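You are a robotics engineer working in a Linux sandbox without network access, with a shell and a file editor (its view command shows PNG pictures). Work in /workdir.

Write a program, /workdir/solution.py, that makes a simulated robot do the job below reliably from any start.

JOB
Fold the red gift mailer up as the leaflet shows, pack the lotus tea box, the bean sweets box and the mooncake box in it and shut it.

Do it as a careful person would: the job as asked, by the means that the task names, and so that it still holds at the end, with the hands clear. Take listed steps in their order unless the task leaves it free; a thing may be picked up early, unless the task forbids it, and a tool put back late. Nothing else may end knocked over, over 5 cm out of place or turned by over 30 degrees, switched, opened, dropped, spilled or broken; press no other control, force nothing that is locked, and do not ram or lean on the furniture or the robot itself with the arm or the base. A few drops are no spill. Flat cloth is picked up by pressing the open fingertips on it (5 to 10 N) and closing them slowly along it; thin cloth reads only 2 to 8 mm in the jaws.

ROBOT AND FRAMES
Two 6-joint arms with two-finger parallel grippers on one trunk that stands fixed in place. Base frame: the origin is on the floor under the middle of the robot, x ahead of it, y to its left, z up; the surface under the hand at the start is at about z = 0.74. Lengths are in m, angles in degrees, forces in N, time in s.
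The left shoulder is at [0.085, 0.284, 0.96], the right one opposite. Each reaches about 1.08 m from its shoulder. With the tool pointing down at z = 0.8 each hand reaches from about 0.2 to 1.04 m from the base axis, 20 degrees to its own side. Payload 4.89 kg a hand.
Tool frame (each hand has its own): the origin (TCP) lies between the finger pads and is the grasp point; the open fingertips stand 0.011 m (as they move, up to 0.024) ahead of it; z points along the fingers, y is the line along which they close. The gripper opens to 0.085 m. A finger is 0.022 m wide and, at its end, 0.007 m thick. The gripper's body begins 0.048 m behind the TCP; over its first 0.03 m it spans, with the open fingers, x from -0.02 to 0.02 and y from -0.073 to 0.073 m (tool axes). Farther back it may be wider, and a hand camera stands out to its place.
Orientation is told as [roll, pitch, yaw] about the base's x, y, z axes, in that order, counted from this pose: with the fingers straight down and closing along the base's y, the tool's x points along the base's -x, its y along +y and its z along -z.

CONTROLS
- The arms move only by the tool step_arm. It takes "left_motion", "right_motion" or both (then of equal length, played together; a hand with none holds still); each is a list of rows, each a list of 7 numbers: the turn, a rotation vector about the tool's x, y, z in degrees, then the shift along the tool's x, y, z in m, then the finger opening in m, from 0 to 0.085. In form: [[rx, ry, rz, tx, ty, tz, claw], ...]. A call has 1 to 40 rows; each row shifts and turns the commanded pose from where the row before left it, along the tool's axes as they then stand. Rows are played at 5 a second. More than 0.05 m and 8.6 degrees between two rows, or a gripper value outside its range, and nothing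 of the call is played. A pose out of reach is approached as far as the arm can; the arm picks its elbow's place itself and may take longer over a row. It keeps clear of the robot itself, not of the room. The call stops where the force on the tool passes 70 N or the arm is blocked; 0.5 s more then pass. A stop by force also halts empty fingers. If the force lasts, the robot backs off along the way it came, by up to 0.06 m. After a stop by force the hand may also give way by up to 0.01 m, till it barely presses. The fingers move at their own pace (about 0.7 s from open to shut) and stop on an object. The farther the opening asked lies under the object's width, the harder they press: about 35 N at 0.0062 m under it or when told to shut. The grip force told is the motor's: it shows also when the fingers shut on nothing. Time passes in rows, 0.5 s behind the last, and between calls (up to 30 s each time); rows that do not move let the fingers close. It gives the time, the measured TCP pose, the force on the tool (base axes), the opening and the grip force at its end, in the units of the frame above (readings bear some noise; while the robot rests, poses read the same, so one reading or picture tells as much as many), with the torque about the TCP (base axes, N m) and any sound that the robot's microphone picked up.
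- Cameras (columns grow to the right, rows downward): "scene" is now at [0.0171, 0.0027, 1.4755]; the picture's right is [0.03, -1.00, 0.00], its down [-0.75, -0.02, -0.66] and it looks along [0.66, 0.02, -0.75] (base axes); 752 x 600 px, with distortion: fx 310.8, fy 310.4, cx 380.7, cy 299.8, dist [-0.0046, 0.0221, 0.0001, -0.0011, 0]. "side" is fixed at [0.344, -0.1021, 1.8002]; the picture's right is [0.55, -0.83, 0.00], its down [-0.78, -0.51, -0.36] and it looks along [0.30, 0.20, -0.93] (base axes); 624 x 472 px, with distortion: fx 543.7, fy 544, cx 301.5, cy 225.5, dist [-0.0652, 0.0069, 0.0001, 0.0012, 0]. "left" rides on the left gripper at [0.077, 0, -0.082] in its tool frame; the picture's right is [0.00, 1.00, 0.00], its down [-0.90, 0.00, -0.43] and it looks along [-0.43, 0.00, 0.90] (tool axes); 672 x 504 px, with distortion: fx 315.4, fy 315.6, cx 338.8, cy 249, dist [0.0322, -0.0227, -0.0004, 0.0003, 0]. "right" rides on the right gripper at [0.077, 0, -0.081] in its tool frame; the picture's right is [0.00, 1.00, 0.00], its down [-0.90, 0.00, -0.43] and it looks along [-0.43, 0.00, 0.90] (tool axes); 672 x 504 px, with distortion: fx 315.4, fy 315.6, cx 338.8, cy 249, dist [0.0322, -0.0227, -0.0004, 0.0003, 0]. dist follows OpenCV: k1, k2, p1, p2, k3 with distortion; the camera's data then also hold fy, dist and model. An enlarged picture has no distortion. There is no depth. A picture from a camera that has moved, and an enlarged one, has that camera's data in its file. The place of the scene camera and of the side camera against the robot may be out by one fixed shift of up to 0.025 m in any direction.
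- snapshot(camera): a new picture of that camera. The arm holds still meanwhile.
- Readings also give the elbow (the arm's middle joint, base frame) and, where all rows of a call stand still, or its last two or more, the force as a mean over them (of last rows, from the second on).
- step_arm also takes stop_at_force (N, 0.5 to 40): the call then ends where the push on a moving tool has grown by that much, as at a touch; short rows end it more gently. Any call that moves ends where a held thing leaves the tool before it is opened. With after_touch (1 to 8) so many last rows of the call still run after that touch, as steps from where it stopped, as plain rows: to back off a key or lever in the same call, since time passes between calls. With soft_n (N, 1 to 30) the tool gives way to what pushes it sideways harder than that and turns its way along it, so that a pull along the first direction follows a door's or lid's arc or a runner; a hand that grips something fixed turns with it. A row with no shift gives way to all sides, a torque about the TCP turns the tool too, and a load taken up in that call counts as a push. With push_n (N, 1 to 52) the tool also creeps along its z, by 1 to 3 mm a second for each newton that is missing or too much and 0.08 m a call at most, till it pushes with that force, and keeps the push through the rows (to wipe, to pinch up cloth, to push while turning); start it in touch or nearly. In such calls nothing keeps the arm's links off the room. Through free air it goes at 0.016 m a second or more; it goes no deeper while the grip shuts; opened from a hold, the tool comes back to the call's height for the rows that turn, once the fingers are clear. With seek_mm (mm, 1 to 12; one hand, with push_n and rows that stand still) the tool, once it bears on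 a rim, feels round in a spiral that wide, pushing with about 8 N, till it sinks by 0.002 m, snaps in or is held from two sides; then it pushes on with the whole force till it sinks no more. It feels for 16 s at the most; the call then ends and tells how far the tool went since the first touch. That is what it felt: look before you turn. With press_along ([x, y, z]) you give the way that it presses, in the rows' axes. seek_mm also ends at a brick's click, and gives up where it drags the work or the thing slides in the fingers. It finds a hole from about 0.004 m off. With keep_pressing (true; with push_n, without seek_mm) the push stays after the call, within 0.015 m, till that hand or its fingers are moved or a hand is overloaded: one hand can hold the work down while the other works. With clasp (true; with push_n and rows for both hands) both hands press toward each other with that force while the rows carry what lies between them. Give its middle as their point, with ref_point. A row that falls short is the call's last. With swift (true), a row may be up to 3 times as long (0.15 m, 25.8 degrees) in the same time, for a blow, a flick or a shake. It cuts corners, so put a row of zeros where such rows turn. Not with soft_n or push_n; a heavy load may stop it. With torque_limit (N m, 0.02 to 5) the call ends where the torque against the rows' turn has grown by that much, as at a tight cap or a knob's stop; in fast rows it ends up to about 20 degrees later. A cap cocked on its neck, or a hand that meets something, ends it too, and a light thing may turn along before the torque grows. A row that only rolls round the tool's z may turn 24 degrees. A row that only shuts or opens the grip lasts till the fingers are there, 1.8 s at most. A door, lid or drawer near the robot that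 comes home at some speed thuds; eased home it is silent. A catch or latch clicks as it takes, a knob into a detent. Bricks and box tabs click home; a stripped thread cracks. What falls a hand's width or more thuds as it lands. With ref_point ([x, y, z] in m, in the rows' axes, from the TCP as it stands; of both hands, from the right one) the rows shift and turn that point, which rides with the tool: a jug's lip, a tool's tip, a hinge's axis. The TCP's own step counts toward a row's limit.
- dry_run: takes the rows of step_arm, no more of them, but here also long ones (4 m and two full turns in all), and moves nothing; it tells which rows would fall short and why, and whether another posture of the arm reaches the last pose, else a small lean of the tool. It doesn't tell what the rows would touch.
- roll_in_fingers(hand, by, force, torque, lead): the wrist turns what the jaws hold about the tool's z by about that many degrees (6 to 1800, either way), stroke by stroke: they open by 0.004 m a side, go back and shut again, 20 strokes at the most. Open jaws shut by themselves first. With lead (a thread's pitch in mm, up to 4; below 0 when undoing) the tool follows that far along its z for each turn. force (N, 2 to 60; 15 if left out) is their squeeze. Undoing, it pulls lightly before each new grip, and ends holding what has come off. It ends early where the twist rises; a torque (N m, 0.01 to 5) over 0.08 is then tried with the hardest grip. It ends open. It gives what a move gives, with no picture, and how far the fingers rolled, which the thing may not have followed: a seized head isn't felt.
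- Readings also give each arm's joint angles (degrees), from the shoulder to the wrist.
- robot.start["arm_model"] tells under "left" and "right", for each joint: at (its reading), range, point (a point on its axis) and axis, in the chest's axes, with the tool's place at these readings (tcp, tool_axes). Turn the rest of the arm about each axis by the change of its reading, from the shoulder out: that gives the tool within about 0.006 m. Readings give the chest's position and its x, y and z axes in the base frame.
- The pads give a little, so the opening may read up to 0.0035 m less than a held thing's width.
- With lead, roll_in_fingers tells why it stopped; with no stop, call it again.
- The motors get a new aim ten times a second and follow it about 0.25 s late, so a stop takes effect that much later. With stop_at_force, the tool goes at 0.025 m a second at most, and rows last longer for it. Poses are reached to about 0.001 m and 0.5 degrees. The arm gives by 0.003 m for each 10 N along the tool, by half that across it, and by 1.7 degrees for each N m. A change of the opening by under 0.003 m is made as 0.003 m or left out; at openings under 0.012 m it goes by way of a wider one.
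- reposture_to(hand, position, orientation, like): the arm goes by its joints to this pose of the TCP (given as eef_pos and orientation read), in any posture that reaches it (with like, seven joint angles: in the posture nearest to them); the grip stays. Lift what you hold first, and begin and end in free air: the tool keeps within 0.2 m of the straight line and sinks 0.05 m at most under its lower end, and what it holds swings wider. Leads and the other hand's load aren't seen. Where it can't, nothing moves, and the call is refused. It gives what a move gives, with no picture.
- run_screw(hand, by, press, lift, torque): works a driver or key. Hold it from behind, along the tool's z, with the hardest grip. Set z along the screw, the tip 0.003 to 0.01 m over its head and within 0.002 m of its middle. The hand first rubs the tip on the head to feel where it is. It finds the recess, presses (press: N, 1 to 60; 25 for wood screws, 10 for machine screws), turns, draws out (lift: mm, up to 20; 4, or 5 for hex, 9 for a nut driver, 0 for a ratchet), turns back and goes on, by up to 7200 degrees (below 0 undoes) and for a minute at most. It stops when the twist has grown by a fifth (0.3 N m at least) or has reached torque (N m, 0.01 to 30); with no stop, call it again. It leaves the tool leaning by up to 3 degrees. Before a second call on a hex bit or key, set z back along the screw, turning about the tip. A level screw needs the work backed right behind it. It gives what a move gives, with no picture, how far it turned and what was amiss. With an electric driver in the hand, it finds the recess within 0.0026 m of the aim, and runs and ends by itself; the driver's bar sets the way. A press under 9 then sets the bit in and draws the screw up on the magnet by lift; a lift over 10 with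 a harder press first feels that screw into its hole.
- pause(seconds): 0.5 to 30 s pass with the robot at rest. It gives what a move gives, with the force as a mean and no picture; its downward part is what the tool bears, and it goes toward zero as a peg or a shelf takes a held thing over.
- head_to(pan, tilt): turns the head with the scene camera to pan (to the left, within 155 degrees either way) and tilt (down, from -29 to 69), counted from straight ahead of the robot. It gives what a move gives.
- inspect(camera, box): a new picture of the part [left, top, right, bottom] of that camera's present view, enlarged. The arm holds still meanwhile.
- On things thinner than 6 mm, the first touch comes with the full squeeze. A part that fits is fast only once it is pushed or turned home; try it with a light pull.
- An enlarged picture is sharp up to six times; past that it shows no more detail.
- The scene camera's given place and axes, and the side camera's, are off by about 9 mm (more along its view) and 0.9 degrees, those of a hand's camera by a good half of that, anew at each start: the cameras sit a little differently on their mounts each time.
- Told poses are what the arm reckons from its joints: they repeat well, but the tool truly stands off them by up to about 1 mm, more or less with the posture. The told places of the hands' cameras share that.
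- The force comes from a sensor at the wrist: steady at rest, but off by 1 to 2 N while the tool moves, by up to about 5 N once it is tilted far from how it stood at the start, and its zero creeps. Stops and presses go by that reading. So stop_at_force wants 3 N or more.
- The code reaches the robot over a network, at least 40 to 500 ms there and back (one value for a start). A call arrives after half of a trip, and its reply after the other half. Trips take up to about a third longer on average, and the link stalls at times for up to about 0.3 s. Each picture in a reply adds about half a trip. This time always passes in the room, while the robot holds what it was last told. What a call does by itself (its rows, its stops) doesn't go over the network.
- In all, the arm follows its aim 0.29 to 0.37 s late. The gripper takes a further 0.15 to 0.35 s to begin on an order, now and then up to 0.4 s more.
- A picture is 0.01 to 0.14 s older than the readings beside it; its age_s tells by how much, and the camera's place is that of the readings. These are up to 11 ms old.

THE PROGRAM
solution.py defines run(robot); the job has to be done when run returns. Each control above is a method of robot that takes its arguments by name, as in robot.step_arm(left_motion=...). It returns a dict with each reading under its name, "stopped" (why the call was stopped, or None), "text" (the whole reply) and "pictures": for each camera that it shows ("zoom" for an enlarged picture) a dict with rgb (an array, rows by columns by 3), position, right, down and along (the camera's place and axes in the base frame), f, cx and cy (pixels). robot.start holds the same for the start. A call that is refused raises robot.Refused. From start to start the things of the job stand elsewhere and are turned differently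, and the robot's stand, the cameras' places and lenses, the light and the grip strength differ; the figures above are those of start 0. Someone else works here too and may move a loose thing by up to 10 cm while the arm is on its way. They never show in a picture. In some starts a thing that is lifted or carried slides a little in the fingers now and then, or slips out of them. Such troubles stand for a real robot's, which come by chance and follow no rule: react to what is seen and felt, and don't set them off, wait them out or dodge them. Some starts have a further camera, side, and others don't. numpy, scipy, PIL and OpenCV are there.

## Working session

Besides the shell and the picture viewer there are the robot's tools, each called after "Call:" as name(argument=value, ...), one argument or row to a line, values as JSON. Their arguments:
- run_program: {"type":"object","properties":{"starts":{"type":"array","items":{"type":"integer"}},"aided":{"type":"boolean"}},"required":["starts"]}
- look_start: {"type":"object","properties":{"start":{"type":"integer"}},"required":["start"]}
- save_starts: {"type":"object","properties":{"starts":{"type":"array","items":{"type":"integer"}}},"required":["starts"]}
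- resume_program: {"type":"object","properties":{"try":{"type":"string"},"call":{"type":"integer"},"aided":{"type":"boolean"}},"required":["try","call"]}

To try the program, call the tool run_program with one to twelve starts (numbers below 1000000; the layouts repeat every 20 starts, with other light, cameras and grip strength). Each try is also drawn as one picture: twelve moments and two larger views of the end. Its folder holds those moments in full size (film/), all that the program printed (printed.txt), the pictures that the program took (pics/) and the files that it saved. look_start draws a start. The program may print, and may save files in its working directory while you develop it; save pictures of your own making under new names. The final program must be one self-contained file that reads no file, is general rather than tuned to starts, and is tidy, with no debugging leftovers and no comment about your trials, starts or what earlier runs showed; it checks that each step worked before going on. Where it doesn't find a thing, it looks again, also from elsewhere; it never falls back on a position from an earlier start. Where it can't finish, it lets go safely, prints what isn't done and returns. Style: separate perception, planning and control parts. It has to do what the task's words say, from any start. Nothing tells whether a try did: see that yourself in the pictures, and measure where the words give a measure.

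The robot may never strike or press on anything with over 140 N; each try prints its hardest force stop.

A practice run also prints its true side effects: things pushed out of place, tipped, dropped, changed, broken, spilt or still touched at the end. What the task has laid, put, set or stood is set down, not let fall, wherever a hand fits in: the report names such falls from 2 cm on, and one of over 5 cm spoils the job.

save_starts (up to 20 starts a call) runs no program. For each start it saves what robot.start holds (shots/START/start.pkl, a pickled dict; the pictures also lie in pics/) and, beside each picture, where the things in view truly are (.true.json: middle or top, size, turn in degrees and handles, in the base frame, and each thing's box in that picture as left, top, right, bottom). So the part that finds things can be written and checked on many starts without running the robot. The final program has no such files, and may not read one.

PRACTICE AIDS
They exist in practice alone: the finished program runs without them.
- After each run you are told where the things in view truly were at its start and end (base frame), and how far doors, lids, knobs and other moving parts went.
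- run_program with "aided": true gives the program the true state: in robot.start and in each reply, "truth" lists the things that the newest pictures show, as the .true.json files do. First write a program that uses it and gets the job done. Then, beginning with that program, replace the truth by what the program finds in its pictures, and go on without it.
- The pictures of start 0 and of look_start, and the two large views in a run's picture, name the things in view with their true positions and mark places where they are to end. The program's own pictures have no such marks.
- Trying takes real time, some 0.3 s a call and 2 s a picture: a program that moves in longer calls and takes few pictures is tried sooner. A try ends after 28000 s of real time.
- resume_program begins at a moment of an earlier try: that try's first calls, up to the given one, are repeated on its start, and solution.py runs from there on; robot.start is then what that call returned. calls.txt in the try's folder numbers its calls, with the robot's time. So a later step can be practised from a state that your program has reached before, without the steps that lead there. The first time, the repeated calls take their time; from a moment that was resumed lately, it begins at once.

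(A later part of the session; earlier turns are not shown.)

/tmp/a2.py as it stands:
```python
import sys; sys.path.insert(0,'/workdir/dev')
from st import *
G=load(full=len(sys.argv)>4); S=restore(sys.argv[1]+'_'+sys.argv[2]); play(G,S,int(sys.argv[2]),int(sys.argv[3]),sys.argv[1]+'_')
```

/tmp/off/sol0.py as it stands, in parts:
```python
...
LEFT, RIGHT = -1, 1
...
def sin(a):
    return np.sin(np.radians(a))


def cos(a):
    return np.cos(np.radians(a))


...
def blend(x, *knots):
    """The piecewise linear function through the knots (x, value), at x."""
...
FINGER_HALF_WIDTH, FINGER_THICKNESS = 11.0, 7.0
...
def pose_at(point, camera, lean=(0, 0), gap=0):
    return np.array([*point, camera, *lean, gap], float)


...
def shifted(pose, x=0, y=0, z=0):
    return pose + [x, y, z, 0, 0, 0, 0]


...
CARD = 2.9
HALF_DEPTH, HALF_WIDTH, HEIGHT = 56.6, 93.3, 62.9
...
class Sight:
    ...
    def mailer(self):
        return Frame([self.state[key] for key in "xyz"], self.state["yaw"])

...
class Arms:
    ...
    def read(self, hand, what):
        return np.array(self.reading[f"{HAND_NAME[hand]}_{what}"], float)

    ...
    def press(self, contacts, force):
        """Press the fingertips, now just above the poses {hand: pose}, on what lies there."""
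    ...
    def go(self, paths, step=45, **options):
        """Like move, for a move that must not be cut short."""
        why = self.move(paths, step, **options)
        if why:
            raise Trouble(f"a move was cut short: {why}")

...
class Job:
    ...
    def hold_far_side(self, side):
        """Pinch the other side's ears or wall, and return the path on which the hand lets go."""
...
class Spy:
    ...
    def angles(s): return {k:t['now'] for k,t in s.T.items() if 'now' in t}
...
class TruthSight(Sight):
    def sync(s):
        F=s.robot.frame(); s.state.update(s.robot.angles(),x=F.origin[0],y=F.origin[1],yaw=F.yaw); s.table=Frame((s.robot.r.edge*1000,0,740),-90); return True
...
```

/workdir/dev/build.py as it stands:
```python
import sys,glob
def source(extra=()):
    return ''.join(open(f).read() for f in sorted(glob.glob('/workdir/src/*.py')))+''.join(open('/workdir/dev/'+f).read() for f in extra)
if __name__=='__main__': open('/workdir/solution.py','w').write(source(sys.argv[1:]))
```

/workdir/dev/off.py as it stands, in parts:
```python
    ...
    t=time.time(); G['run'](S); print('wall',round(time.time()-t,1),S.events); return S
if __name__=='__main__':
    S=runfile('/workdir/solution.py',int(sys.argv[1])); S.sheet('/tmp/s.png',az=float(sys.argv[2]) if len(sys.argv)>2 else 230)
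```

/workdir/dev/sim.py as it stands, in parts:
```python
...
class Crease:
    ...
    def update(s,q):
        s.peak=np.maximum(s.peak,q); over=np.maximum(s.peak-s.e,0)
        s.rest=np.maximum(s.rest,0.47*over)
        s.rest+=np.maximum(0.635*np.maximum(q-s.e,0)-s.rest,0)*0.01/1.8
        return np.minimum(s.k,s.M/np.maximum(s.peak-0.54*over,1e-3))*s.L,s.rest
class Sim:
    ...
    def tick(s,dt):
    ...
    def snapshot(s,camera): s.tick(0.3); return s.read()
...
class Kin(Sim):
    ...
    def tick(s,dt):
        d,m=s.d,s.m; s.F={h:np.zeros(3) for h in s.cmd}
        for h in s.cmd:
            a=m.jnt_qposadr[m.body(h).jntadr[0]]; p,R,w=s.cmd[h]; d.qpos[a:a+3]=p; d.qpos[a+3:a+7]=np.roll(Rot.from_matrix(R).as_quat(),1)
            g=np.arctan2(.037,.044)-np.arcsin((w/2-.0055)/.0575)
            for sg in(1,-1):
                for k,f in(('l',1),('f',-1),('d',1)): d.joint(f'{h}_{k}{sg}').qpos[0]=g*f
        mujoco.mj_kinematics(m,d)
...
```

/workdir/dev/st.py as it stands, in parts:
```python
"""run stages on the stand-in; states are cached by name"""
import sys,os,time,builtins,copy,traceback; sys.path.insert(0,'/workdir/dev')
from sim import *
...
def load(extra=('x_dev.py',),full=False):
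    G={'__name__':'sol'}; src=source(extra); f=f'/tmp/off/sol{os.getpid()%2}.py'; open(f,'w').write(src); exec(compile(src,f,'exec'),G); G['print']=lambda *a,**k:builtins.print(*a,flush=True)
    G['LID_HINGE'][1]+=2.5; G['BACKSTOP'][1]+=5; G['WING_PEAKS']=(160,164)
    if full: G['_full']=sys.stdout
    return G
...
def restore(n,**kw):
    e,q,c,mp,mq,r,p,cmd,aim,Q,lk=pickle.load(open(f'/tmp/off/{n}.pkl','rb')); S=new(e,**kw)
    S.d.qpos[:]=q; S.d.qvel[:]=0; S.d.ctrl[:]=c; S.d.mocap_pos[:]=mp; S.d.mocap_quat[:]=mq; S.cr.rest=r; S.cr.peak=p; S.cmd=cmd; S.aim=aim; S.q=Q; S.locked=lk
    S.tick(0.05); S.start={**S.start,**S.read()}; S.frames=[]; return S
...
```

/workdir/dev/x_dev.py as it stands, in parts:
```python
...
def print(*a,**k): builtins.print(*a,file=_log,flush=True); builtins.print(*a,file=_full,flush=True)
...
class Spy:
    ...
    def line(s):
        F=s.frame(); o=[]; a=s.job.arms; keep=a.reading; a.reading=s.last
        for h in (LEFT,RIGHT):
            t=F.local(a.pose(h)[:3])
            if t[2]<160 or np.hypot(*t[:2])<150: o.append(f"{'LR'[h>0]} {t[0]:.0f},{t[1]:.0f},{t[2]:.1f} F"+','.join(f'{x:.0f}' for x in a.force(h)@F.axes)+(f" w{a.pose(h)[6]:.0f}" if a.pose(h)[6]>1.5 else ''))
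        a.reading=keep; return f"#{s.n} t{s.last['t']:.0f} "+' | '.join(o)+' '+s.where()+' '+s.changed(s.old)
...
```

```bash
cd /workdir; python3 /tmp/a2.py L15 2 4 full 2>&1 | cut -c1-200 | tail -26; ls runs | sed 's/_start.*//' | uniq -c | tr '\n' ' '; grep -l " fw1[4-9][0-9]\| bw1[4-9][0-9]" runs/*/*.txt | head
```

```text
#49 t92 L -148,-17,10.5 F0,0,-0 w34 | R 63,230,110.7 F0,0,0 @452,3,-88 tilt1 bw33 lid5
#50 t93 L -148,-17,7.9 F0,-0,26 w34 | R 64,230,110.7 F0,0,-0 @453,3,-88 
#51 t94 L -148,-17,8.0 F-0,-0,16 w34 | R 64,230,110.7 F0,0,-0 @453,3,-88 
#52 t98 L -148,-16,8.0 F-1,-1,15 w34 | R 65,-110,60.5 F-0,1,2 @434,2,-95 bw136 lid41 rbe-2 lbe-2
#53 t102 L -148,-16,8.0 F-0,-0,16 w34 | R 65,-110,60.5 F0,-0,2 @433,2,-95 lid43
#54 t106 L -148,-16,8.0 F-1,-0,15 w34 @433,2,-95 bw77 lid20 rbe0 lbe0
#55 t106 L -147,-16,48.1 F-0,-0,-0 w34 @433,2,-95 
#56 t110  @433,2,-95 
#57 t111 back wall: True F26 @433,2,-95 bw77 lid20  
-- fold up the front wall
#58 t114 L -110,10,7.9 F-0,0,0 | R 110,10,7.4 F-0,-0,0 @433,2,-95 
#59 t115 L -110,10,4.6 F-0,-0,13 | R 110,10,4.6 F1,0,14 @433,2,-95 
#60 t116 L -110,10,4.6 F1,-2,10 | R 110,10,4.6 F0,-2,10 @433,2,-95 
#61 t118 L -110,10,4.6 F-1,-3,12 | R 110,13,4.7 F1,-4,10 @458,1,-90 
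#62 t119 L -109,11,102.1 F-0,0,-0 | R 111,14,101.8 F0,0,0 @458,1,-90 
#63 t121  @458,1,-90 
#65 t128 L -25,-84,-3.8 F-0,0,0 w60 | R 28,17,9.9 F-0,-0,0 @458,1,-90  NEAR rcyl/rlw:2
#66 t129 L -26,-84,-3.8 F0,0,-0 w60 | R 28,16,6.4 F2,0,22 @458,1,-90  NEAR rcyl/rlw:4
#67 t131 L -27,-83,34.7 F1,-3,-2 w60 | R 28,16,6.4 F3,1,26 @458,0,-90 fw25 NEAR rcyl/rlw:4
#68 t133 L -25,-67,51.7 F1,-4,-0 w40 | R 28,16,6.4 F0,1,19 @459,1,-90 fw60 NEAR rcyl/rlw:4
#69 t136 L -25,-2,35.2 F1,-17,34 w36 | R 28,16,6.4 F1,3,22 @460,1,-90 fw146 rfe-7 lfe-7 TOUCH rlink/fw:8.1 NEAR rcyl/rlw:3
#70 t140 L -25,-3,34.3 F0,-18,31 w36 | R 28,16,6.3 F0,6,21 @460,1,-91  TOUCH rlink/fw:7.4
#71 t143 L -24,-54,114.9 F-0,-0,-0 w34 | R 28,15,6.4 F1,3,21 @460,0,-91 fw85 rfe0 lfe0 TOUCH rlink/fw:5.1 NEAR rcyl/rlw:2
#72 t145 L -85,-55,145.5 F0,0,0 w34 | R 67,16,107.1 F0,0,0 @460,0,-91  NEAR rcyl/rlw:2
#73 t149  @460,0,-91 
#74 t149 front wall: True F38 @460,0,-91 fw85  NEAR rcyl/rlw:2 rcyl/rlw:4 TOUCH rlink/fw:8.1 rcyl/rlw:3 rlink/fw:7.4 rlink/fw:5.1
      1 002       1 003       1 004       1 005       3 007       6 008       6 009       4 010       4 011       2 012       1 013       1 014       1 015       1 016       1 017       1 018       1 019       1 020       1 021       4 022       6 023       1 024      12 025      12 026      12 027 
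```

```bash
cd /workdir; cat > dev/x8.py <<'E'
def tune(J):
    global FRONT_PEAK,BACK_PEAK
    FRONT_PEAK,BACK_PEAK={64:(158,166),41:(150,156)}.get(SID,(154,160)); print('  peaks',FRONT_PEAK,BACK_PEAK)
    w=J.arms.wait
    def wait(s):
        w(s)
        if s==4: J.robot.snapshot(camera='scene'); print(J.robot.line())
    J.arms.wait=wait
    J.to_do=J.to_do[:4]
E
python3 dev/build.py x_dev.py x8.py
```

```text
(no output)
```

Call:
run_program(
  starts=[64,41],
  aided=true,
)

```text
start 64: the program ran to its end; ended at 220 s after 124 calls; force stops 0; side effects: none; picture: runs/028_start64/film.png
truly, at the start (base frame, m): red gift mailer middle [0.62, 0.093, 0.741], turned 101.0 degrees; lotus tea box middle [0.631, -0.24, 0.75], turned -68.0 degrees; red gift mailer inside top [0.616, 0.092, 0.743], turned 101.0 degrees; bean sweets box middle [0.7, 0.564, 0.749], turned -153.0 degrees; mooncake box middle [0.581, 0.388, 0.751], turned -73.0 degrees; red gift mailer left back ear middle [0.556, -0.036, 0.741], turned to 0.0 degrees (shut 90.0, open 0.0); red gift mailer left outer wall middle [0.643, -0.03, 0.741], turned to -0.0 degrees (shut 90.0, open 0.0); red gift mailer left lid wing middle [0.467, -0.043, 0.741], turned to 0.0 degrees (shut 90.0, open 0.0); red gift mailer left wall top middle [0.649, -0.064, 0.741], turned to 0.0 degrees (shut 90.0, open 0.0); red gift mailer back wall middle [0.533, 0.077, 0.741], turned to -0.0 degrees (shut 90.0, open 0.0); red gift mailer left inner wall middle [0.656, -0.098, 0.741], turned to 0.0 degrees (shut 90.0, open 0.0); red gift mailer lid middle [0.448, 0.061, 0.741], turned to -0.0 degrees (shut 90.0, open 0.0); red gift mailer left front ear middle [0.726, -0.004, 0.741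], turned to -0.0 degrees (shut 90.0, open 0.0); red gift mailer right inner wall middle [0.583, 0.284, 0.741], turned to 0.0 degrees (shut 90.0, open 0.0); red gift mailer front wall middle [0.706, 0.11, 0.741], turned to 0.0 degrees (shut 90.0, open 0.0); red gift mailer tuck flap middle [0.367, 0.045, 0.741], turned to -0.0 degrees (shut 90.0, open 0.0)
truly, at the end (base frame, m): red gift mailer middle [0.512, 0.011, 0.741], turned -89.0 degrees; lotus tea box middle [0.631, -0.4, 0.75], turned -90.0 degrees; red gift mailer inside top [0.516, 0.011, 0.743], turned -89.0 degrees; bean sweets box middle [0.7, 0.564, 0.749], turned -153.0 degrees; mooncake box middle [0.581, 0.388, 0.751], turned -73.0 degrees; red gift mailer left front ear middle [0.443, 0.123, 0.771], turned to -21.6 degrees (shut 90.0, open 0.0); red gift mailer right front ear middle [0.446, -0.103, 0.771], turned to -21.6 degrees (shut 90.0, open 0.0); red gift mailer left lid wing middle [0.616, 0.117, 0.825], turned to 1.4 degrees (shut 90.0, open 0.0); red gift mailer left inner wall middle [0.509, 0.205, 0.742], turned to 0.0 degrees (shut 90.0, open 0.0); red gift mailer right inner wall middle [0.514, -0.183, 0.742], turned to -0.0 degrees (shut 90.0, open 0.0); red gift mailer left wall top middle [0.509, 0.171, 0.742], turned to 0.1 degrees (shut 90.0, open 0.0); red gift mailer right lid wing middle [0.619, -0.093, 0.825], turned to 0.2 degrees (shut 90.0, open 0.0); red gift mailer tuck flap middle [0.609, 0.012, 0.907], turned to -0.5 degrees (shut 90.0, open 0.0); red gift mailer right wall top middle [0.514, -0.149, 0.742], turned to 0.2 degrees (shut 90.0, open 0.0); red gift mailer left outer wall middle [0.51, 0.136, 0.742], turned to 0.0 degrees (shut 90.0, open 0.0); red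 gift mailer right outer wall middle [0.513, -0.114, 0.742], turned to 0.0 degrees (shut 90.0, open 0.0)
truly, parts that move: red gift mailer left back ear turns from 90 (shut) to 0 (open) degrees: 0 at the start, -4.1 to 0.1 on the way, -0.5 at the end; red gift mailer left outer wall turns from 90 (shut) to 0 (open) degrees: -0 at the start, -0 to 1.1 on the way, 0 at the end; red gift mailer left lid wing turns from 90 (shut) to 0 (open) degrees: 0 at the start, 0 to 5.9 on the way, 1.4 at the end; red gift mailer left wall top turns from 90 (shut) to 0 (open) degrees: 0 at the start, 0 to 0.1 on the way, 0.1 at the end; red gift mailer back wall turns from 90 (shut) to 0 (open) degrees: -0 at the start, -0 to 79.9 on the way, 27.4 at the end; red gift mailer left inner wall turns from 90 (shut) to 0 (open) degrees: 0 at the start, 0 to 0 on the way, 0 at the end; red gift mailer lid turns from 90 (shut) to 0 (open) degrees: -0 at the start, -0 to 117 on the way, 68.8 at the end; red gift mailer left front ear turns from 90 (shut) to 0 (open) degrees: -0 at the start, -45.6 to 1.3 on the way, -21.6 at the end

start 41: the program ran to its end; ended at 237 s after 107 calls; force stops 0; side effects: none; picture: runs/028_start41/film.png
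truly, at the start (base frame, m): red gift mailer middle [0.471, -0.034, 0.741], turned -67.0 degrees; lotus tea box middle [0.718, -0.232, 0.75], turned -153.0 degrees; red gift mailer inside top [0.474, -0.032, 0.743], turned -67.0 degrees; bean sweets box middle [0.497, 0.312, 0.749], turned 143.0 degrees; mooncake box middle [0.651, 0.267, 0.751], turned 137.0 degrees; red gift mailer left lid wing middle [0.591, 0.131, 0.741], turned to 0.0 degrees (shut 90.0, open 0.0); red gift mailer right inner wall middle [0.545, -0.213, 0.741], turned to 0.0 degrees (shut 90.0, open 0.0); red gift mailer right wall top middle [0.532, -0.181, 0.741], turned to 0.0 degrees (shut 90.0, open 0.0); red gift mailer right back ear middle [0.595, -0.106, 0.741], turned to 0.0 degrees (shut 90.0, open 0.0); red gift mailer right outer wall middle [0.519, -0.149, 0.741], turned to -0.0 degrees (shut 90.0, open 0.0); red gift mailer tuck flap middle [0.708, 0.066, 0.741], turned to -0.0 degrees (shut 90.0, open 0.0); red gift mailer right lid wing middle [0.673, -0.063, 0.741], turned to 0.0 degrees (shut 90.0, open 0.0); mailer leaflet middle [0.955, 0.095, 0.873], turned -73.0 degrees; red gift mailer lid middle [0.632, 0.034, 0.741], turned to -0.0 degrees (shut 90.0, open 0.0); red gift mailer left back ear middle [0.506, 0.106, 0.741], turned to 0.0 degrees (shut 90.0, open 0.0); red gift mailer right front ear middle [0.435, -0.173, 0.741], turned to -0.0 degrees (shut 90.0, open 0.0)
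truly, at the end (base frame, m): red gift mailer middle [0.411, 0.002, 0.741], turned -91.0 degrees; lotus tea box middle [0.711, -0.382, 0.75], turned -90.0 degrees; red gift mailer inside top [0.415, 0.001, 0.743], turned -91.0 degrees; bean sweets box middle [0.493, 0.399, 0.749], turned 90.0 degrees; mooncake box middle [0.633, 0.379, 0.751], turned 180.0 degrees; red gift mailer left front ear middle [0.348, 0.117, 0.771], turned to -10.9 degrees (shut 90.0, open 0.0); red gift mailer right front ear middle [0.345, -0.112, 0.771], turned to -10.9 degrees (shut 90.0, open 0.0); red gift mailer right lid wing middle [0.482, -0.105, 0.858], turned to 0.0 degrees (shut 90.0, open 0.0); red gift mailer left lid wing middle [0.485, 0.106, 0.858], turned to 0.0 degrees (shut 90.0, open 0.0); red gift mailer right wall top middle [0.409, -0.158, 0.742], turned to 0.0 degrees (shut 90.0, open 0.0); red gift mailer right inner wall middle [0.408, -0.193, 0.742], turned to -0.0 degrees (shut 90.0, open 0.0); red gift mailer left wall top middle [0.413, 0.161, 0.742], turned to 0.0 degrees (shut 90.0, open 0.0); red gift mailer left inner wall middle [0.413, 0.196, 0.742], turned to 0.0 degrees (shut 90.0, open 0.0); red gift mailer right outer wall middle [0.409, -0.123, 0.742], turned to 0.0 degrees (shut 90.0, open 0.0); red gift mailer left outer wall middle [0.412, 0.127, 0.742], turned to 0.0 degrees (shut 90.0, open 0.0); red gift mailer right back ear middle [0.473, -0.114, 0.771], turned to -1.1 degrees (shut 90.0, open 0.0)
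truly, parts that move: red gift mailer left lid wing turns from 90 (shut) to 0 (open) degrees: 0 at the start, 0 to 0 on the way, 0 at the end; red gift mailer right inner wall turns from 90 (shut) to 0 (open) degrees: 0 at the start, 0 to 0 on the way, -0 at the end; red gift mailer right wall top turns from 90 (shut) to 0 (open) degrees: 0 at the start, 0 to 0.1 on the way, 0 at the end; red gift mailer right back ear turns from 90 (shut) to 0 (open) degrees: 0 at the start, -1.1 to 0 on the way, -1.1 at the end; red gift mailer right outer wall turns from 90 (shut) to 0 (open) degrees: -0 at the start, -0 to -0 on the way, 0 at the end; red gift mailer tuck flap turns from 90 (shut) to 0 (open) degrees: -0 at the start, -0 to 2.6 on the way, 1.5 at the end; red gift mailer right lid wing turns from 90 (shut) to 0 (open) degrees: 0 at the start, 0 to 0 on the way, 0 at the end; red gift mailer lid turns from 90 (shut) to 0 (open) degrees: -0 at the start, -0 to 26.2 on the way, 11.9 at the end
```

```bash
cd /workdir; for s in 41 64; do awk '/^-- fold up the back/{c=1} c==1' runs/028_start$s/full.txt | cut -c1-150 | grep -A7 "R 5[0-9],-1[0-9][0-9]\|fw1[0-9][0-9]" | head -22; echo; done
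```

```text
#86 t166 L -149,-23,7.3 F2,-3,22 w35 | R 55,-125,93.5 F1,0,-0 @409,1,-90 lid26 lbe-2
#87 t171 L -149,-23,7.3 F2,-2,21 w35 | R 55,-125,93.6 F1,-0,-0 @409,1,-90 
#88 t171 L -149,-23,7.3 F2,-2,21 w35 | R 55,-125,93.6 F1,-0,-0 @409,1,-90 
#89 t175 L -149,-23,7.3 F1,-2,21 w35 @409,1,-90 lid12 bw79
#90 t176 L -148,-23,48.1 F1,0,-0 w34 @409,1,-90 
#91 t181  @409,1,-90 
  look True 0.65 [-0.7 -0.3] -0.2 bw86
#93 t181 back wall: True F22 @409,1,-90 tf3 lid12 bw79 
-- fold up the front wall
#94 t188 L -26,-84,-4.0 F1,-0,1 w62 | R 28,17,10.7 F0,-0,-2 @409,1,-90 bw77
--
#99 t200 L -23,-2,37.3 F2,-7,15 w36 | R 28,17,4.2 F-0,2,13 @411,2,-91 rfe-15 fw143 lfe-15
#100 t205 L -23,-1,35.5 F2,-6,11 w35 | R 28,17,4.2 F-1,2,12 @411,2,-91 rfe-26 fw146 lfe-26
#101 t205 L -23,-1,35.5 F2,-6,11 w35 | R 28,17,4.2 F-1,2,12 @411,2,-91 
#102 t208 L -23,-54,114.8 F1,-0,0 w34 | R 28,17,4.2 F1,3,12 @411,2,-91 rfe-11 fw85 lfe-11
#103 t210 L -83,-55,144.5 F1,-0,1 w34 | R 69,15,107.4 F-0,0,-2 @411,2,-91 
#104 t214  @411,2,-91 
  look True 0.58 [-1.5 -0.9] 0.1 fw73 lfe0(-11) rfe0(-11)
#106 t214 front wall: True F17 @411,2,-91 rfe-11 bw76 fw85 lfe-11 
left to do 0

#91 t140 L -148,-24,6.5 F1,-1,14 w34 | R 57,-135,59.6 F-2,1,2 @505,2,-91 lbe-3 lid40
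#92 t145 L -148,-24,6.5 F1,-2,14 w34 | R 57,-136,59.4 F-2,1,2 @505,2,-91 
#93 t145 L -148,-24,6.5 F1,-2,14 w34 | R 57,-136,59.4 F-2,1,2 @505,2,-91 
#94 t149 L -148,-24,6.5 F0,-1,14 w34 @505,2,-91 lbe-1 bw80 lid21
#95 t150 L -148,-25,48.6 F0,0,-1 w34 @505,2,-91 
#96 t154  @505,2,-91 
  look True 0.55 [-1.3 -0.6] 0.3 bw93
#98 t154 back wall: True F17 @505,2,-91 bw80 lid21 tf3 
-- fold up the front wall
#99 t157 L -110,12,8.4 F1,-0,2 | R 111,9,8.4 F-1,-1,3 @504,1,-90 tilt4 llw6 rlw8
--
#113 t183 L -13,-1,34.9 F-1,-8,18 w36 | R 40,14,4.0 F-2,3,18 @512,11,-89 bw27 lid69 lfe-22 fw146 rfe-22 rlw0
#114 t188 L -13,1,31.0 F1,-3,9 w35 | R 40,14,4.0 F-2,3,18 @512,11,-89 lfe-46 fw151 rfe-46
#115 t188 L -13,1,31.0 F1,-3,9 w35 | R 40,14,4.0 F-2,3,18 @512,11,-89 
#116 t191 L -14,-56,115.0 F1,0,-0 w34 | R 40,14,4.0 F-1,2,19 @512,11,-89 lfe-22 fw87 tf0 rfe-22
#117 t192 L -74,-55,145.3 F-0,1,-1 w34 | R 80,11,106.6 F-1,0,-1 @512,11,-89 
#118 t196  @512,11,-89 
  look False 0.38 [ -5.4 -11.4] -0.7 fw0(87) lfe0(-22) rfe0(-22)
#121 t199  @512,11,-89 
  look True 0.48 [-1.6 -0.9] -0.2 fw87 lfe0(-22) rfe0(-22)
```

```bash
cd /workdir; cp /tmp/src_bak6/*.py src/; nproc; sed -n 8,32p dev/sim.py | cut -c1-220; sed -n 86,200p dev/sim.py | cut -c1-230
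```

```text
2
def sym(p): return p+mir(p)[::-1]
EAR=[(90,59.9),(139,59.9),(143,63),(143,101.5),(117,116),(90,118)]
WING=[(82,123),(92,124.5),(103,130),(114,139),(125,152),(136.5,169),(136.5,204),(83,223),(82,223)]
# name: parent, pivot, axis, polygons, crease length
PAN={'base':(None,(0,0),None,[sym([(93.3,-56.6),(93.3,56.6)])],0),
 'front wall':('base',(0,-56.6),(-1,0),[[(11,-56.6),(91.4,-56.6),(91.4,-119.5),(11,-119.5)],[(-11,-56.6),(-91.4,-56.6),(-91.4,-119.5),(-11,-119.5)],sym([(11,-56.6),(11,-109)])],183),
 'back wall':('base',(0,56.6),(1,0),[sym([(91.4,56.6),(91.4,119.7)])],183),
 'lid':('back wall',(0,119.7),(1,0),[sym([(82,119.7),(82,229.4)])],166),
 'tuck flap':('lid',(0,229.4),(1,0),[sym([(78,229.4),(78,264),(76.3,272.7),(71.6,279.9),(64.4,284.6),(56,286.3)])],156)}
for s,n in ((1,'right'),(-1,'left')):
    f=lambda p,sy=1:[(s*x,sy*y) for x,y in p]
    PAN[n+' front ear']=('front wall',(s*90,-88),(0,-s),[f(EAR,-1)],59)
    PAN[n+' back ear']=('back wall',(s*90,88),(0,-s),[f(EAR)],59)
    PAN[n+' outer wall']=('base',(s*93.3,0),(0,-s),[f([(93.3,-56.6),(97,-58),(156.2,-58),(156.2,58),(97,58),(93.3,56.6)])],113)
    PAN[n+' wall top']=(n+' outer wall',(s*156.2,0),(0,-s),[f([(156.2,-54.3),(163.1,-54),(163.1,54),(156.2,54.3)])],108)
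    PAN[n+' inner wall']=(n+' wall top',(s*163.1,0),(0,-s),[f([(163.1,-54),(224.3,-51),(224.3,51),(163.1,54)])],108)
    PAN[n+' lid wing']=('lid',(s*82,173),(0,-s),[f(WING)],100)
BOX={'lotus tea box':(.045,.08,.02),'bean sweets box':(.04,.075,.018),'mooncake box':(.052,.052,.022)}
EDGE=[.475,.343,.415,.525,.435,.365,.465,.445,.335,.455,.385,.405,.52,.405,.325,.375,.405,.555,.415,.475]
def tipz(w): return 0.011+np.sqrt(0.0575**2-(w/2-0.0057)**2)-0.044
def sp(v): return ' '.join(f'{x:.6f}' for x in np.ravel(v))
class Chain:
    def __init__(s,m,chest):
        k=[0,1,3,4,5,6]
        s.at=np.radians(m['at'])[k]; s.rng=np.radians(m['range'])[k]; s.pt=np.array(m['point'])[k]+chest
    def __init__(s,start=18,pose=None,angles=None,edge=None,boxes=None,crease=Crease,mu=0.33,seed=0,noise=0.0003,lag=0.15,arms=True):
        s.rs=np.random.default_rng(seed); s.noise=noise; s.lag=lag; s.arms=arms
        d=pickle.load(open(f'/workdir/shots/{start}/start.pkl','rb')); Tr={}
        for f in glob.glob(f'/workdir/shots/{start}/pics/*.true.json'):
            for t in json.load(open(f))['things']: Tr[t['name']]=t
        s.edge=edge or EDGE[start%20]; m=Tr['red gift mailer']; pose=pose or (*m['centre'][:2],m['yaw'])
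        meshes=''
        for sg in (1,-1):
            v=[(x,sg*y,z) for x,y,z in [(a*w,y,z) for a in(1,-1) for w,y,z in [(.011,-.001,.04),(.011,.004,.012),(.0135,.024,-.005),(.0135,.02,-.013),(.0135,-.005,-.005),(.011,-.005,.007)]]]
            meshes+=f'<mesh name="fol{sg}" vertex="{sp(v)}"/>'
        def body(n):
            nonlocal meshes
            par,pv,ax,polys,L=PAN[n]; x=''
            if par: x=f'<body name="{n}" pos="{sp(np.r_[np.subtract(pv,PAN[par][1]),0]/1000)}"><joint name="{n}" axis="{ax[0]} {ax[1]} 0" armature="2e-5" damping="0.002" stiffness="0.5" range="-5 175" solreflimit="0.01 1" friction
            else: x=f'<body name="{n}" pos="{pose[0]} {pose[1]} {0.74+T/2000}" euler="0 0 {pose[2]}"><joint type="free" name="base" armature="1e-5"/>'
            for i,p in enumerate(polys):
                v=np.array([(a-pv[0],b-pv[1],z) for a,b in p for z in(-T/2,T/2)])/1000
                meshes+=f'<mesh name="{n}{i}" vertex="{sp(v)}"/>'
                x+=f'<geom name="{n}{i}" type="mesh" mesh="{n}{i}" density="170" friction="{mu}"/>'
            return x+''.join(body(c) for c in PAN if PAN[c][0]==n)+'</body>'
        X=body('base')
        for n,z in BOX.items():
            t=Tr[n] if boxes is None else dict(centre=(*boxes[n][:2],.74+z[2]/2),yaw=boxes[n][2]); X+=f'<body name="{n}" pos="{sp(t["centre"])}" euler="0 0 {t["yaw"]}"><freejoint/><geom name="{n}" type="box" size="{sp(np.array(z)/
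        s.ch={};s.q={};s.cmd={};eq='';act=''
        for h in('left','right'):
            s.ch[h]=Chain(d['arm_model'][h],np.array([0,0,.96])); s.q[h]=s.ch[h].at.copy()
            p,R,_,_=s.ch[h].fk(s.q[h]); s.cmd[h]=[p,R,0.085]; X+=hand_xml(h,p,R)
            eq+=f'<weld name="{h}" body1="{h}_m" body2="{h}" solref="-825 -57" solimp="0.5 0.5 0.001" torquescale="2"/>'
            for sg in(1,-1):
                e='solref="0.004 1" solimp="0.99 0.99 0.001"'
                eq+=f'<joint joint1="{h}_f{sg}" joint2="{h}_l{sg}" polycoef="0 -1 0 0 0" {e}/><joint joint1="{h}_d{sg}" joint2="{h}_l{sg}" polycoef="0 1 0 0 0" {e}/>'
            eq+=f'<joint joint1="{h}_l1" joint2="{h}_l-1" polycoef="0 1 0 0 0" {e}/>'
            act+=f'<position joint="{h}_l1" kp="60" forcerange="-3.5 3.5"/>'
        ex=''.join(f'<exclude body1="{a} outer wall" body2="{b} wall"/>' for a in('left','right') for b in('front','back'))+''.join(f'<exclude body1="{a} inner wall" body2="base"/>' for a in('left','right'))
        xml=f'''<mujoco><compiler angle="degree"/><option timestep="0.002" cone="elliptic" impratio="10" integrator="implicitfast"/>
        <default><geom solref="0.004 1" solimp="0.98 0.995 0.0005"/><default class="hand"><geom friction="0.5" mass="0" contype="2" conaffinity="1"/></default></default>
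        <asset>{meshes}</asset><worldbody><geom name="table" type="box" size="0.4 0.7 0.0125" pos="{s.edge+0.4} 0 0.7275" friction="{mu}"/><geom name="platform" type="box" size="0.1 0.5 0.02" pos="0.06 0 0.78" contype="0" conaffin
        <contact>{ex}</contact><equality>{eq}</equality><actuator>{act}</actuator></mujoco>'''
        s.m=m=mujoco.MjModel.from_xml_string(xml); s.d=mujoco.MjData(m)
        s.names=[n for n in PAN if n!='base']; s.j=np.array([m.joint(n).id for n in s.names]); s.qa=m.jnt_qposadr[s.j]; s.va=m.jnt_dofadr[s.j]
        s.cr=crease(np.array([PAN[n][4] for n in s.names])/1000); s.cr.names=s.names
        for n,a in (angles or {}).items():
            i=s.names.index(n); s.d.qpos[s.qa[i]]=s.cr.rest[i]=np.radians(a); s.cr.peak[i]=np.radians(a/.635+11.3)
        s.aim={h:[c[0].copy(),c[1].copy(),c[2]] for h,c in s.cmd.items()}
        s.hg={h:[g for g in range(m.ngeom) if m.geom(g).name.startswith(h+'_')] for h in s.cmd}
        s.own={g:h for h in s.hg for g in s.hg[h]}
        s.q3={}; s.locked={}; s.frames=[]; s.film=None; s.events=[]; s.touch={}; s.clear=(9,''); s.sounds=[]; s.hulls={}
        s.tick(0.05); s.start=s.read(); s.start['arm_model']=d['arm_model']; s.start['pictures']=d['pictures']
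    def tick(s,dt):
        m,d=s.m,s.d
        for _ in range(max(1,round(dt/0.01))):
            for i,h in enumerate(('left','right')):
                a=s.aim[h]; d.mocap_pos[i]+=(a[0]-d.mocap_pos[i])*min(1,0.01/0.06)
                q=np.empty(4); mujoco.mju_mat2Quat(q,a[1].ravel()); q*=np.sign(q@d.mocap_quat[i]); q=d.mocap_quat[i]+(q-d.mocap_quat[i])/6; d.mocap_quat[i]=q/np.linalg.norm(q)
                g=np.arctan2(.037,.044)-np.arcsin((a[2]/2-.0055)/.0575)
                d.ctrl[i]+=np.clip(g-d.ctrl[i],-0.0115,0.0115)
            k,r=s.cr.update(d.qpos[s.qa]); k=k.copy(); r=r.copy()
            for n in('left','right'):
                ii=[s.names.index(n+x) for x in(' outer wall',' wall top',' inner wall')]
                if n not in s.locked:
                    a=np.cumsum(d.qpos[s.qa[ii]]); x=93.3+np.array([62.9,6.9,61.5])@np.cos(a); z=np.array([62.9,6.9,61.5])@np.sin(a)
                    if abs(x-87)<2.0 and z<4 and abs(np.degrees(a[0])-90)<8: s.locked[n]=1; s.sounds.append('click'); s.events.append((round(d.time,1),n+' locked'))
                if n in s.locked: k[ii]=4; r[ii]=np.pi/2
            m.jnt_stiffness[s.j]=k; m.qpos_spring[s.qa]=r
            mujoco.mj_step(m,d,5)
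        f6=np.zeros(6); s.F={h:np.zeros(3) for h in s.cmd}
        for i in range(d.ncon):
            c=d.contact[i]
            for g,o,sg in((c.geom1,c.geom2,-1),(c.geom2,c.geom1,1)):
                if g in s.own:
                    mujoco.mj_contactForce(m,d,i,f6); s.F[s.own[g]]+=sg*c.frame.reshape(3,3).T@f6[:3]
                    key=(m.geom(g).name.rstrip('-1'),m.geom(o).name.rstrip('012')); s.touch[key]=max(s.touch.get(key,0),round(float(f6[0]),1))
        if s.film and d.time>=len(s.frames)*s.film: s.frames.append((d.time,d.qpos.copy(),{h:q.copy() for h,q in s.q.items()}))
    def gap(s):
        best=(9,'')
        for a in s.hg['left']:
            for b in s.hg['right']:
                if np.linalg.norm(s.d.geom_xpos[a]-s.d.geom_xpos[b])-s.m.geom_rbound[a]-s.m.geom_rbound[b]<0.03:
                    best=min(best,(mujoco.mj_geomDistance(s.m,s.d,a,b,0.05,None) or 9,s.m.geom(a).name+' '+s.m.geom(b).name))
        C={h:s.ch[h].capsules(s.q[h])+[(s.cmd[h][0]-s.cmd[h][1][:,2]*.16,s.cmd[h][0]-s.cmd[h][1][:,2]*.1,.04)] for h in s.cmd}
        u=np.linspace(0,1,12)[:,None]
        for i,(a,b,r) in enumerate(C['left']):
            for j,(c,e,r2) in enumerate(C['right']):
                if i==j==5: continue
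                D=np.linalg.norm((a+(b-a)*u)[:,None]-(c+(e-c)*u)[None],axis=2).min()-r-r2
                best=min(best,(D,f'arm{i} arm{j}'))
        for h in C:
            for i,(a,b,r) in enumerate(C[h][1:]):
                P=a+(b-a)*u; best=min(best,(np.hypot(np.maximum(s.edge-P[:,0],0),np.maximum(P[:,2]-.74,0)).min()-r,f'{h} arm{i+1} table'))
        for h in s.hg:
            for g in s.hg[h]:
                if s.d.geom_xpos[g][0]<0.28: best=min(best,(mujoco.mj_geomDistance(s.m,s.d,g,s.m.geom("platform").id,0.05,None) or 9,s.m.geom(g).name+' platform'))
            for i,(a,b,r) in enumerate(C[h][1:]):
                P=a+(b-a)*u; best=min(best,(np.hypot(np.maximum(P[:,0]-.16,0),np.maximum(P[:,2]-.80,0)).min()-r,f'{h} arm{i+1} platform'))
        return best
    def near(s):
        d,m=s.d,s.m
        if not hasattr(s,'pg'): s.pg=[g for g in range(m.ngeom) if g not in s.own and m.geom(g).name!='platform']; s.bg=[g for g in s.own if '_pad' not in m.geom(g).name and '_fol' not in m.geom(g).name and '_link' not in m.geom(g
        D=np.linalg.norm(d.geom_xpos[s.bg][:,None]-d.geom_xpos[s.pg][None],axis=2)-m.geom_rbound[s.bg][:,None]-m.geom_rbound[s.pg][None]
        for i,j in zip(*np.nonzero(D<0.006)):
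            x=mujoco.mj_geomDistance(m,d,s.bg[i],s.pg[j],0.007,None)
            if x!=0 and x<0.006: k=m.geom(s.bg[i]).name.rstrip('-1')[0]+m.geom(s.bg[i]).name.rstrip('-1').split('_')[1]+'/'+m.geom(s.pg[j]).name.rstrip('012'); s.nr[k]=min(s.nr.get(k,9),round(x*1000))
    def read(s,stopped=None,notes=()):
        d,m=s.d,s.m; r={'stopped':stopped,'t':round(d.time,1),'pictures':{}}
        for h in s.cmd:
            b=d.body(h); R=b.xmat.reshape(3,3)
            r[h+'_eef_pos']=np.round(b.xpos,4).tolist(); r[h+'_orientation']=np.round(Rot.from_matrix(R@R0).as_euler('xyz',degrees=True),1).tolist()
            r[h+'_wrist_force']=np.round(s.F[h]+s.rs.normal(size=3)*.15,1).tolist(); r[h+'_wrist_torque']=[0,0,0]
            r[h+'_width']=round(float(max(0,2*(.0055+.0575*np.sin(np.arctan2(.037,.044)-d.joint(h+'_l1').qpos[0])))),4)
            r[h+'_grip_force']=abs(float(d.actuator_force[int(h=='right')]))*10
            r[h+'_joint angles']=np.insert(np.degrees(s.q[h]),2,0).round(1).tolist()
        b=d.body('base'); R=b.xmat.reshape(3,3)
        tr=[dict(name='red gift mailer',centre=np.round(b.xpos,4).tolist(),yaw=round(float(np.degrees(np.arctan2(R[1,0],R[0,0]))),1),tilt=round(float(np.degrees(np.arccos(min(1,R[2,2])))),0))]
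        for n in BOX:
            b=d.body(n); R=b.xmat.reshape(3,3); tr.append(dict(name=n,centre=np.round(b.xpos,4).tolist(),size=list(BOX[n]),yaw=float(np.degrees(np.arctan2(R[1,0],R[0,0])))))
```

```bash
cd /workdir; cat > /tmp/a11.py <<'E'
import sys; sys.path.insert(0,'/workdir/dev')
from st import *
G=load(); globals().update({k:G[k] for k in 'pose_at shifted blend Frame HALF_DEPTH CARD FINGER_THICKNESS RIGHT opened'.split()}); sin,cos=G['sin'],G['cos']
def on(leans,d):
    h=59.4-max(d-27,0)*0.558
    y=HALF_DEPTH+h*sin(leans)-d*cos(leans); z=CARD/2+h*cos(leans)+d*sin(leans)
    return pose_at((94,(y[1]-y[0])/2,z.mean()),0,(0,0),max(y.sum()-14,0))
def old(J,f,leans,d,tg=(5.2,3.0),force=10):
    arms=J.arms; h=RIGHT; tg=np.array(tg)
    arms.go({h:f([shifted(on(leans,d),x=20,z=70),shifted(on(leans,d),z=8)])}); arms.press({h:f(on(leans,d))},force)
    depth=f(on(leans,d))[2]-arms.aim[h][2]
    for u in (.28,.55,.8,1): arms.go({h:f(shifted(on(blend(u,(0,leans),(1,tg)),d),z=-depth))},step=5)
def run(fn,n=10,**kw):
    out=[]
    for seed in range(n):
        rs=np.random.default_rng(seed); S=restore('L15_6',seed=seed); S.film=None
        for k,a in(('front wall',76.5),('back wall',76)):
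            i=S.names.index(k); S.cr.rest[i]=np.radians(a+rs.normal()*.8); S.cr.peak[i]=S.cr.rest[i]/.635+np.radians(11.3)
        S.tick(1); S.start={**S.start,**S.read()}
        J=G['devjob'](S); J.sight.sync(); st=J.sight.state; a0=np.array([st['front wall'],st['back wall']])
        st['x']+=rs.normal()*1.0; st['y']+=rs.normal()*1.0; st['z']+=rs.normal()*.8; st['yaw']+=rs.normal()*.5
        try:
            fn(J,J.sight.mailer(),np.array([14.7,17.]),**kw); A=J.robot.angles(); a1=(A['front wall'],A['back wall'])
            J.hold_far_side(RIGHT); J.arms.go({RIGHT:shifted(J.arms.aim[RIGHT],z=25)}); A=J.robot.angles(); out.append((*a0,*a1,A['front wall'],A['back wall']))
        except G['Trouble'] as e: print(e)
    o=np.array(out); print(fn.__name__,kw,'start',o[:,:2].mean(0).round(1),'mean',o[:,4:].mean(0).round(1),'sd',o[:,4:].std(0).round(1),' '.join(f'{a:.0f}/{b:.0f}' for a,b in o[:,4:]),flush=True)
if __name__=='__main__':
    for d in map(float,sys.argv[1:]): run(old,d=d)
E
(python3 /tmp/a11.py 32 40 & python3 /tmp/a11.py 45 48; wait) 2>&1 | cut -c1-220
```

```text
old {'d': 32.0} start [76.5 75.3] mean [85.  78.1] sd [2.2 1.9] 84/80 86/80 82/79 88/80 81/80 85/74 88/77 86/77 85/77 86/77
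old {'d': 45.0} start [76.5 75.3] mean [86.3 81. ] sd [1.1 0.5] 88/82 86/81 86/81 89/82 86/81 85/81 86/80 87/81 86/81 86/81
old {'d': 40.0} start [76.5 75.3] mean [85.7 80.1] sd [1.6 0.7] 85/80 86/80 83/80 89/82 85/80 85/80 87/80 86/80 84/79 86/80
old {'d': 48.0} start [76.5 75.3] mean [83.4 73.9] sd [6.3 0.8] 89/74 77/75 88/73 88/72 87/74 76/74 90/74 90/74 75/74 76/75
```

```bash
cd /workdir; python3 - <<'E'
s=open('/tmp/a11.py').read()
s=s.replace("def run(fn,n=10,**kw):","def run(fn,n=10,mu=.7,**kw):").replace("S.film=None\n","S.film=None\n        for g in S.own:\n            if '_pad' in S.m.geom(g).name: S.m.geom_friction[g,0]=mu\n")
s=s.replace("print(fn.__name__,kw,","print(fn.__name__,mu,kw,")
s=s.replace("for d in map(float,sys.argv[1:]): run(old,d=d)","for a in sys.argv[1:]: eval(f'run({a})')")
open('/tmp/a11.py','w').write(s)
E
(python3 /tmp/a11.py old,mu=1,d=32 old,mu=1.4,d=32 old,mu=1,d=40 & python3 /tmp/a11.py old,mu=1,d=45 old,mu=1.4,d=45 old,mu=1,d=43; wait) 2>&1 | cut -c1-220
cat > /tmp/a12.py <<'E'
import sys; sys.argv=sys.argv[:1]; exec(open('/tmp/a11.py').read().split("if __name__")[0]); G['_full']=sys.stdout
run(old,n=1,mu=1,d=45); run(old,n=1,mu=1,d=32)
E
python3 /tmp/a12.py | cut -c1-200
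```

```text
old 1 {'d': 32} start [76.5 75.3] mean [85.4 78.6] sd [1.8 2.4] 84/81 86/80 84/80 88/81 81/81 85/74 88/77 86/77 85/77 86/76
old 1 {'d': 45} start [76.5 75.3] mean [86.3 81.1] sd [1.2 0.6] 88/82 86/81 86/81 89/82 86/81 86/81 86/81 87/81 85/80 85/81
old 1.4 {'d': 32} start [76.5 75.3] mean [85.5 78.9] sd [1.7 2.6] 85/82 86/82 84/80 88/81 82/82 85/74 88/78 86/77 85/77 86/77
old 1.4 {'d': 45} start [76.5 75.3] mean [86.1 81.3] sd [1.  0.5] 88/82 86/81 86/81 88/82 86/82 85/81 86/81 87/81 84/81 85/81
old 1 {'d': 40} start [76.5 75.3] mean [86.  80.3] sd [1.5 0.8] 85/81 86/81 83/80 89/82 86/81 86/80 87/80 87/80 85/80 86/80
old 1 {'d': 43} start [76.5 75.3] mean [86.1 80.8] sd [1.3 0.5] 86/81 86/81 84/80 89/82 86/81 86/81 87/80 87/80 86/81 85/80
#1 t6 R 94,2,68.7 F-0,0,-0 w40 @589,0,-90 fw77 bw73 lid19 rfe81 rbe82 lfe82 lbe82 NEAR rcpl/rlw:1
#2 t7 R 95,-0,60.3 F1,-1,12 w39 @590,0,-90 bw75 lid17 TOUCH rcpl/rlw:0.5 NEAR rdrv/lid:3 rdrv/rlw:1 rcpl/lid:3 rcpl/rlw:0
#3 t8 R 95,-1,58.5 F1,1,11 w33 @590,0,-90 fw80 bw79 lid12 TOUCH rcpl/rlw:1.3 NEAR rdrv/lid:3 rdrv/rlw:1
#4 t9 R 94,-1,56.9 F1,2,11 w26 @590,0,-90 fw83 lid10 TOUCH rcpl/rlw:0.8 NEAR rdrv/lid:3 rdrv/rlw:1 rcpl/rlw:0
#5 t10 R 95,-1,55.2 F1,2,14 w20 @590,0,-90 fw85 bw82 TOUCH rcpl/rlw:1.0 NEAR rdrv/lid:3 rdrv/rlw:1 rcpl/lid:3 rcpl/rlw:0
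#6 t11 R 94,-1,53.6 F1,2,15 w16 @590,0,-90 fw87 lid7 TOUCH rcpl/rlw:2.0 NEAR rdrv/lid:3 rdrv/rlw:1 rcpl/lid:3 rcpl/rlw:0
#7 t14 L -90,7,16.1 F0,-0,0 w30 | R 95,-2,53.5 F0,1,14 w16 @590,0,-90 rfe79 TOUCH rcpl/rlw:1.2 NEAR rdrv/lid:3 rdrv/rlw:1 rcpl/lid:3 rcpl/rlw:0
#8 t16 L -90,7,15.1 F-1,0,-0 w3 | R 95,-2,53.5 F1,1,15 w16 @590,0,-90 lfe90 lbe90 TOUCH rcpl/rlw:1.2 NEAR rdrv/lid:3 rdrv/rlw:1 rcpl/lid:3 rcpl/rlw:0
#9 t17 L -90,7,15.7 F-0,1,2 w3 | R 94,-3,74.5 F0,-1,-0 w16 @591,0,-90 lid10 TOUCH rcpl/rlw:2.1 NEAR rdrv/lid:3 rdrv/rlw:1 rcpl/lid:4 rcpl/rlw:0
old 1 {'d': 45} start [76.6 75.4] mean [87.6 82.2] sd [0. 0.] 88/82
#1 t5 R 94,2,72.1 F-0,0,-0 w69 @589,0,-90 fw77 bw73 lid19 rfe81 rbe82 lfe82 lbe82 NEAR rcpl/rlw:0
#2 t6 R 95,1,64.4 F1,-1,14 w69 @589,0,-90  NEAR rdrv/lid:3 rdrv/rlw:1 rcpl/lid:3 rcpl/rlw:0
#3 t7 R 94,1,64.5 F0,-1,9 w69 @589,0,-90  NEAR rdrv/lid:3 rdrv/rlw:1 rcpl/lid:4 rcpl/rlw:0
#4 t8 R 94,1,63.6 F1,-1,8 w62 @589,0,-90 fw79 bw77 lid14 TOUCH rcpl/rlw:0.9 NEAR rdrv/lid:2 rcpl/lid:3 rcpl/rlw:0
#5 t9 R 94,0,62.4 F0,1,9 w55 @589,0,-90 fw81 bw80 lid9 TOUCH rcpl/rlw:0.8 NEAR rdrv/lid:2 rcpl/lid:3 rcpl/rlw:0
#6 t10 R 94,0,61.1 F0,1,10 w49 @589,0,-90 fw84 bw82 lid5 TOUCH rcpl/rlw:1.1 NEAR rdrv/lid:2 rdrv/rlw:1 rcpl/lid:3 rcpl/rlw:0
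#7 t11 R 95,0,60.0 F-0,1,8 w44 @589,0,-90  TOUCH rcpl/rlw:1.6 NEAR rdrv/lid:2 rdrv/rlw:1 rcpl/lid:3 rcpl/rlw:0
#8 t14 L -90,7,15.2 F-0,-0,0 w30 | R 95,0,60.1 F0,1,8 w44 @589,0,-90  TOUCH rcpl/rlw:1.2 NEAR rdrv/lid:2 rdrv/rlw:1 rcpl/lid:3 rcpl/rlw:0
#9 t16 L -90,7,15.4 F0,-0,1 w3 | R 95,0,60.1 F0,0,8 w44 @589,1,-90 lid7 rfe79 lfe90 lbe90 TOUCH rcpl/rlw:1.0 NEAR rdrv/lid:2 rdrv/rlw:1 rcpl/lid:3 rcpl/rlw:0
#10 t17 L -90,8,15.6 F0,1,1 w3 | R 94,-3,82.6 F0,-1,0 w43 @590,0,-90 lid12 TOUCH rcpl/rlw:1.5 NEAR rdrv/lid:3 rcpl/lid:4 rcpl/rlw:0
old 1 {'d': 32} start [76.6 75.4] mean [84.4 81. ] sd [0. 0.] 84/81
```

```bash
cd /workdir; python3 /tmp/a2.py L15 2 15 2>&1 | cut -c1-130; (python3 /tmp/a11.py old,mu=1,d=32 old,mu=.7,d=32 old,mu=1,d=40 & python3 /tmp/a11.py old,mu=1,d=45 old,mu=.7,d=45 old,mu=1,d=43; wait) 2>&1 | cut -c1-220
```

```text
#57 t110 back wall: True F26 @436,1,-94 bw74 lid4  
#74 t148 front wall: True F24 @461,1,-91 fw79  TOUCH rlink/fw:0.5
#95 t196 right ears: True F24 @588,1,-90 rfe83 rbe82  TOUCH lcpl/fw:0.1 NEAR lcpl/fw:0 lcpl/lid:0.7 rdrv/rlw:5 rcpl/rlw:2 ldrv/lid
#108 t230 left ears: True F22 @589,0,-90 lfe83 lbe81  TOUCH rcpl/fw:0.6 NEAR rcpl/fw:0 rcpl/lid:1.7 ldrv/llw:5 lcpl/llw:2 rdrv/lid
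#157 t303 right wall ove: True F42 @589,-0,-90 fw85 bw85 rfe90 rbe90 row90 rwt90 riw90  NEAR rcpl/lid:5 rcpl/rlw:5 TOUCH rcpl/rlw:
#200 t364 left wall over: True F46 @584,-0,-93 lfe90 lbe90 low90 lwt90 liw90  sound: click
#227 t403 lotus tea box: True F2 @584,-1,-93  l:49,2,13,0 b:-356,121,9,27 m:-333,-158,11,-18 NEAR rcpl/rwt:6 rcpl/riw:5
#254 t443 bean sweets bo: True F1 @585,-1,-93  l:49,2,13,0 b:-51,2,12,-0 m:-333,-158,11,-18 NEAR lcpl/lwt:6 lcpl/liw:5
#278 t476 mooncake box: True F1 @585,-1,-93  l:49,2,13,0 b:-51,2,12,-0 m:-3,2,14,0 
#290 t510 left wing: True F8 @585,-3,-93 llw90  NEAR lcpl/llw:2
#302 t545 right wing: True F9 @585,-1,-93 rlw89  NEAR rcpl/rlw:1
#312 t577 tuck flap: True F11 @586,-1,-93 tf43  
#330 t628 lid: False F9 @584,-1,-93 lid54 tf64 l:50,0,13,-0 b:-52,4,12,1 m:-2,-1,14,1 
#348 t680 lid: False F8 @579,-1,-93 lid76 tf93 l:50,1,13,-0 b:-52,4,12,1 m:-2,-1,14,1 
#366 t731 lid: False F11 @575,-1,-93 lid79 l:50,1,13,-0 b:-52,4,12,1 m:-2,-1,14,0 
#384 t782 lid: False F13 @574,-0,-93  l:50,1,13,-0 b:-52,4,12,1 m:-2,-1,14,0 
old 1 {'d': 32} start [76.5 73.9] mean [85.6 83.3] sd [2.  1.9] 84/85 86/85 84/83 88/84 81/85 86/83 88/83 87/83 86/83 87/78
old 1 {'d': 45} start [76.5 73.9] mean [87.5 84.1] sd [1.3 1.3] 88/85 89/85 87/84 90/85 87/85 86/82 89/85 89/85 86/82 86/82
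old 0.7 {'d': 32} start [76.5 73.9] mean [85.6 83.1] sd [1.9 1.8] 84/85 85/84 83/83 88/84 82/85 86/83 88/83 87/82 86/83 87/78
old 0.7 {'d': 45} start [76.5 73.9] mean [87.5 84.1] sd [1.3 1.3] 88/85 88/85 87/84 90/84 87/85 86/82 89/85 88/85 86/82 86/82
old 1 {'d': 40} start [76.5 73.9] mean [87.2 83.8] sd [1.6 1.1] 88/85 86/84 87/84 90/84 86/84 86/83 89/85 89/85 85/82 86/82
old 1 {'d': 43} start [76.5 73.9] mean [87.7 84. ] sd [1.6 1.3] 88/85 88/85 87/84 91/85 86/84 86/82 89/85 89/85 86/82 86/82
```

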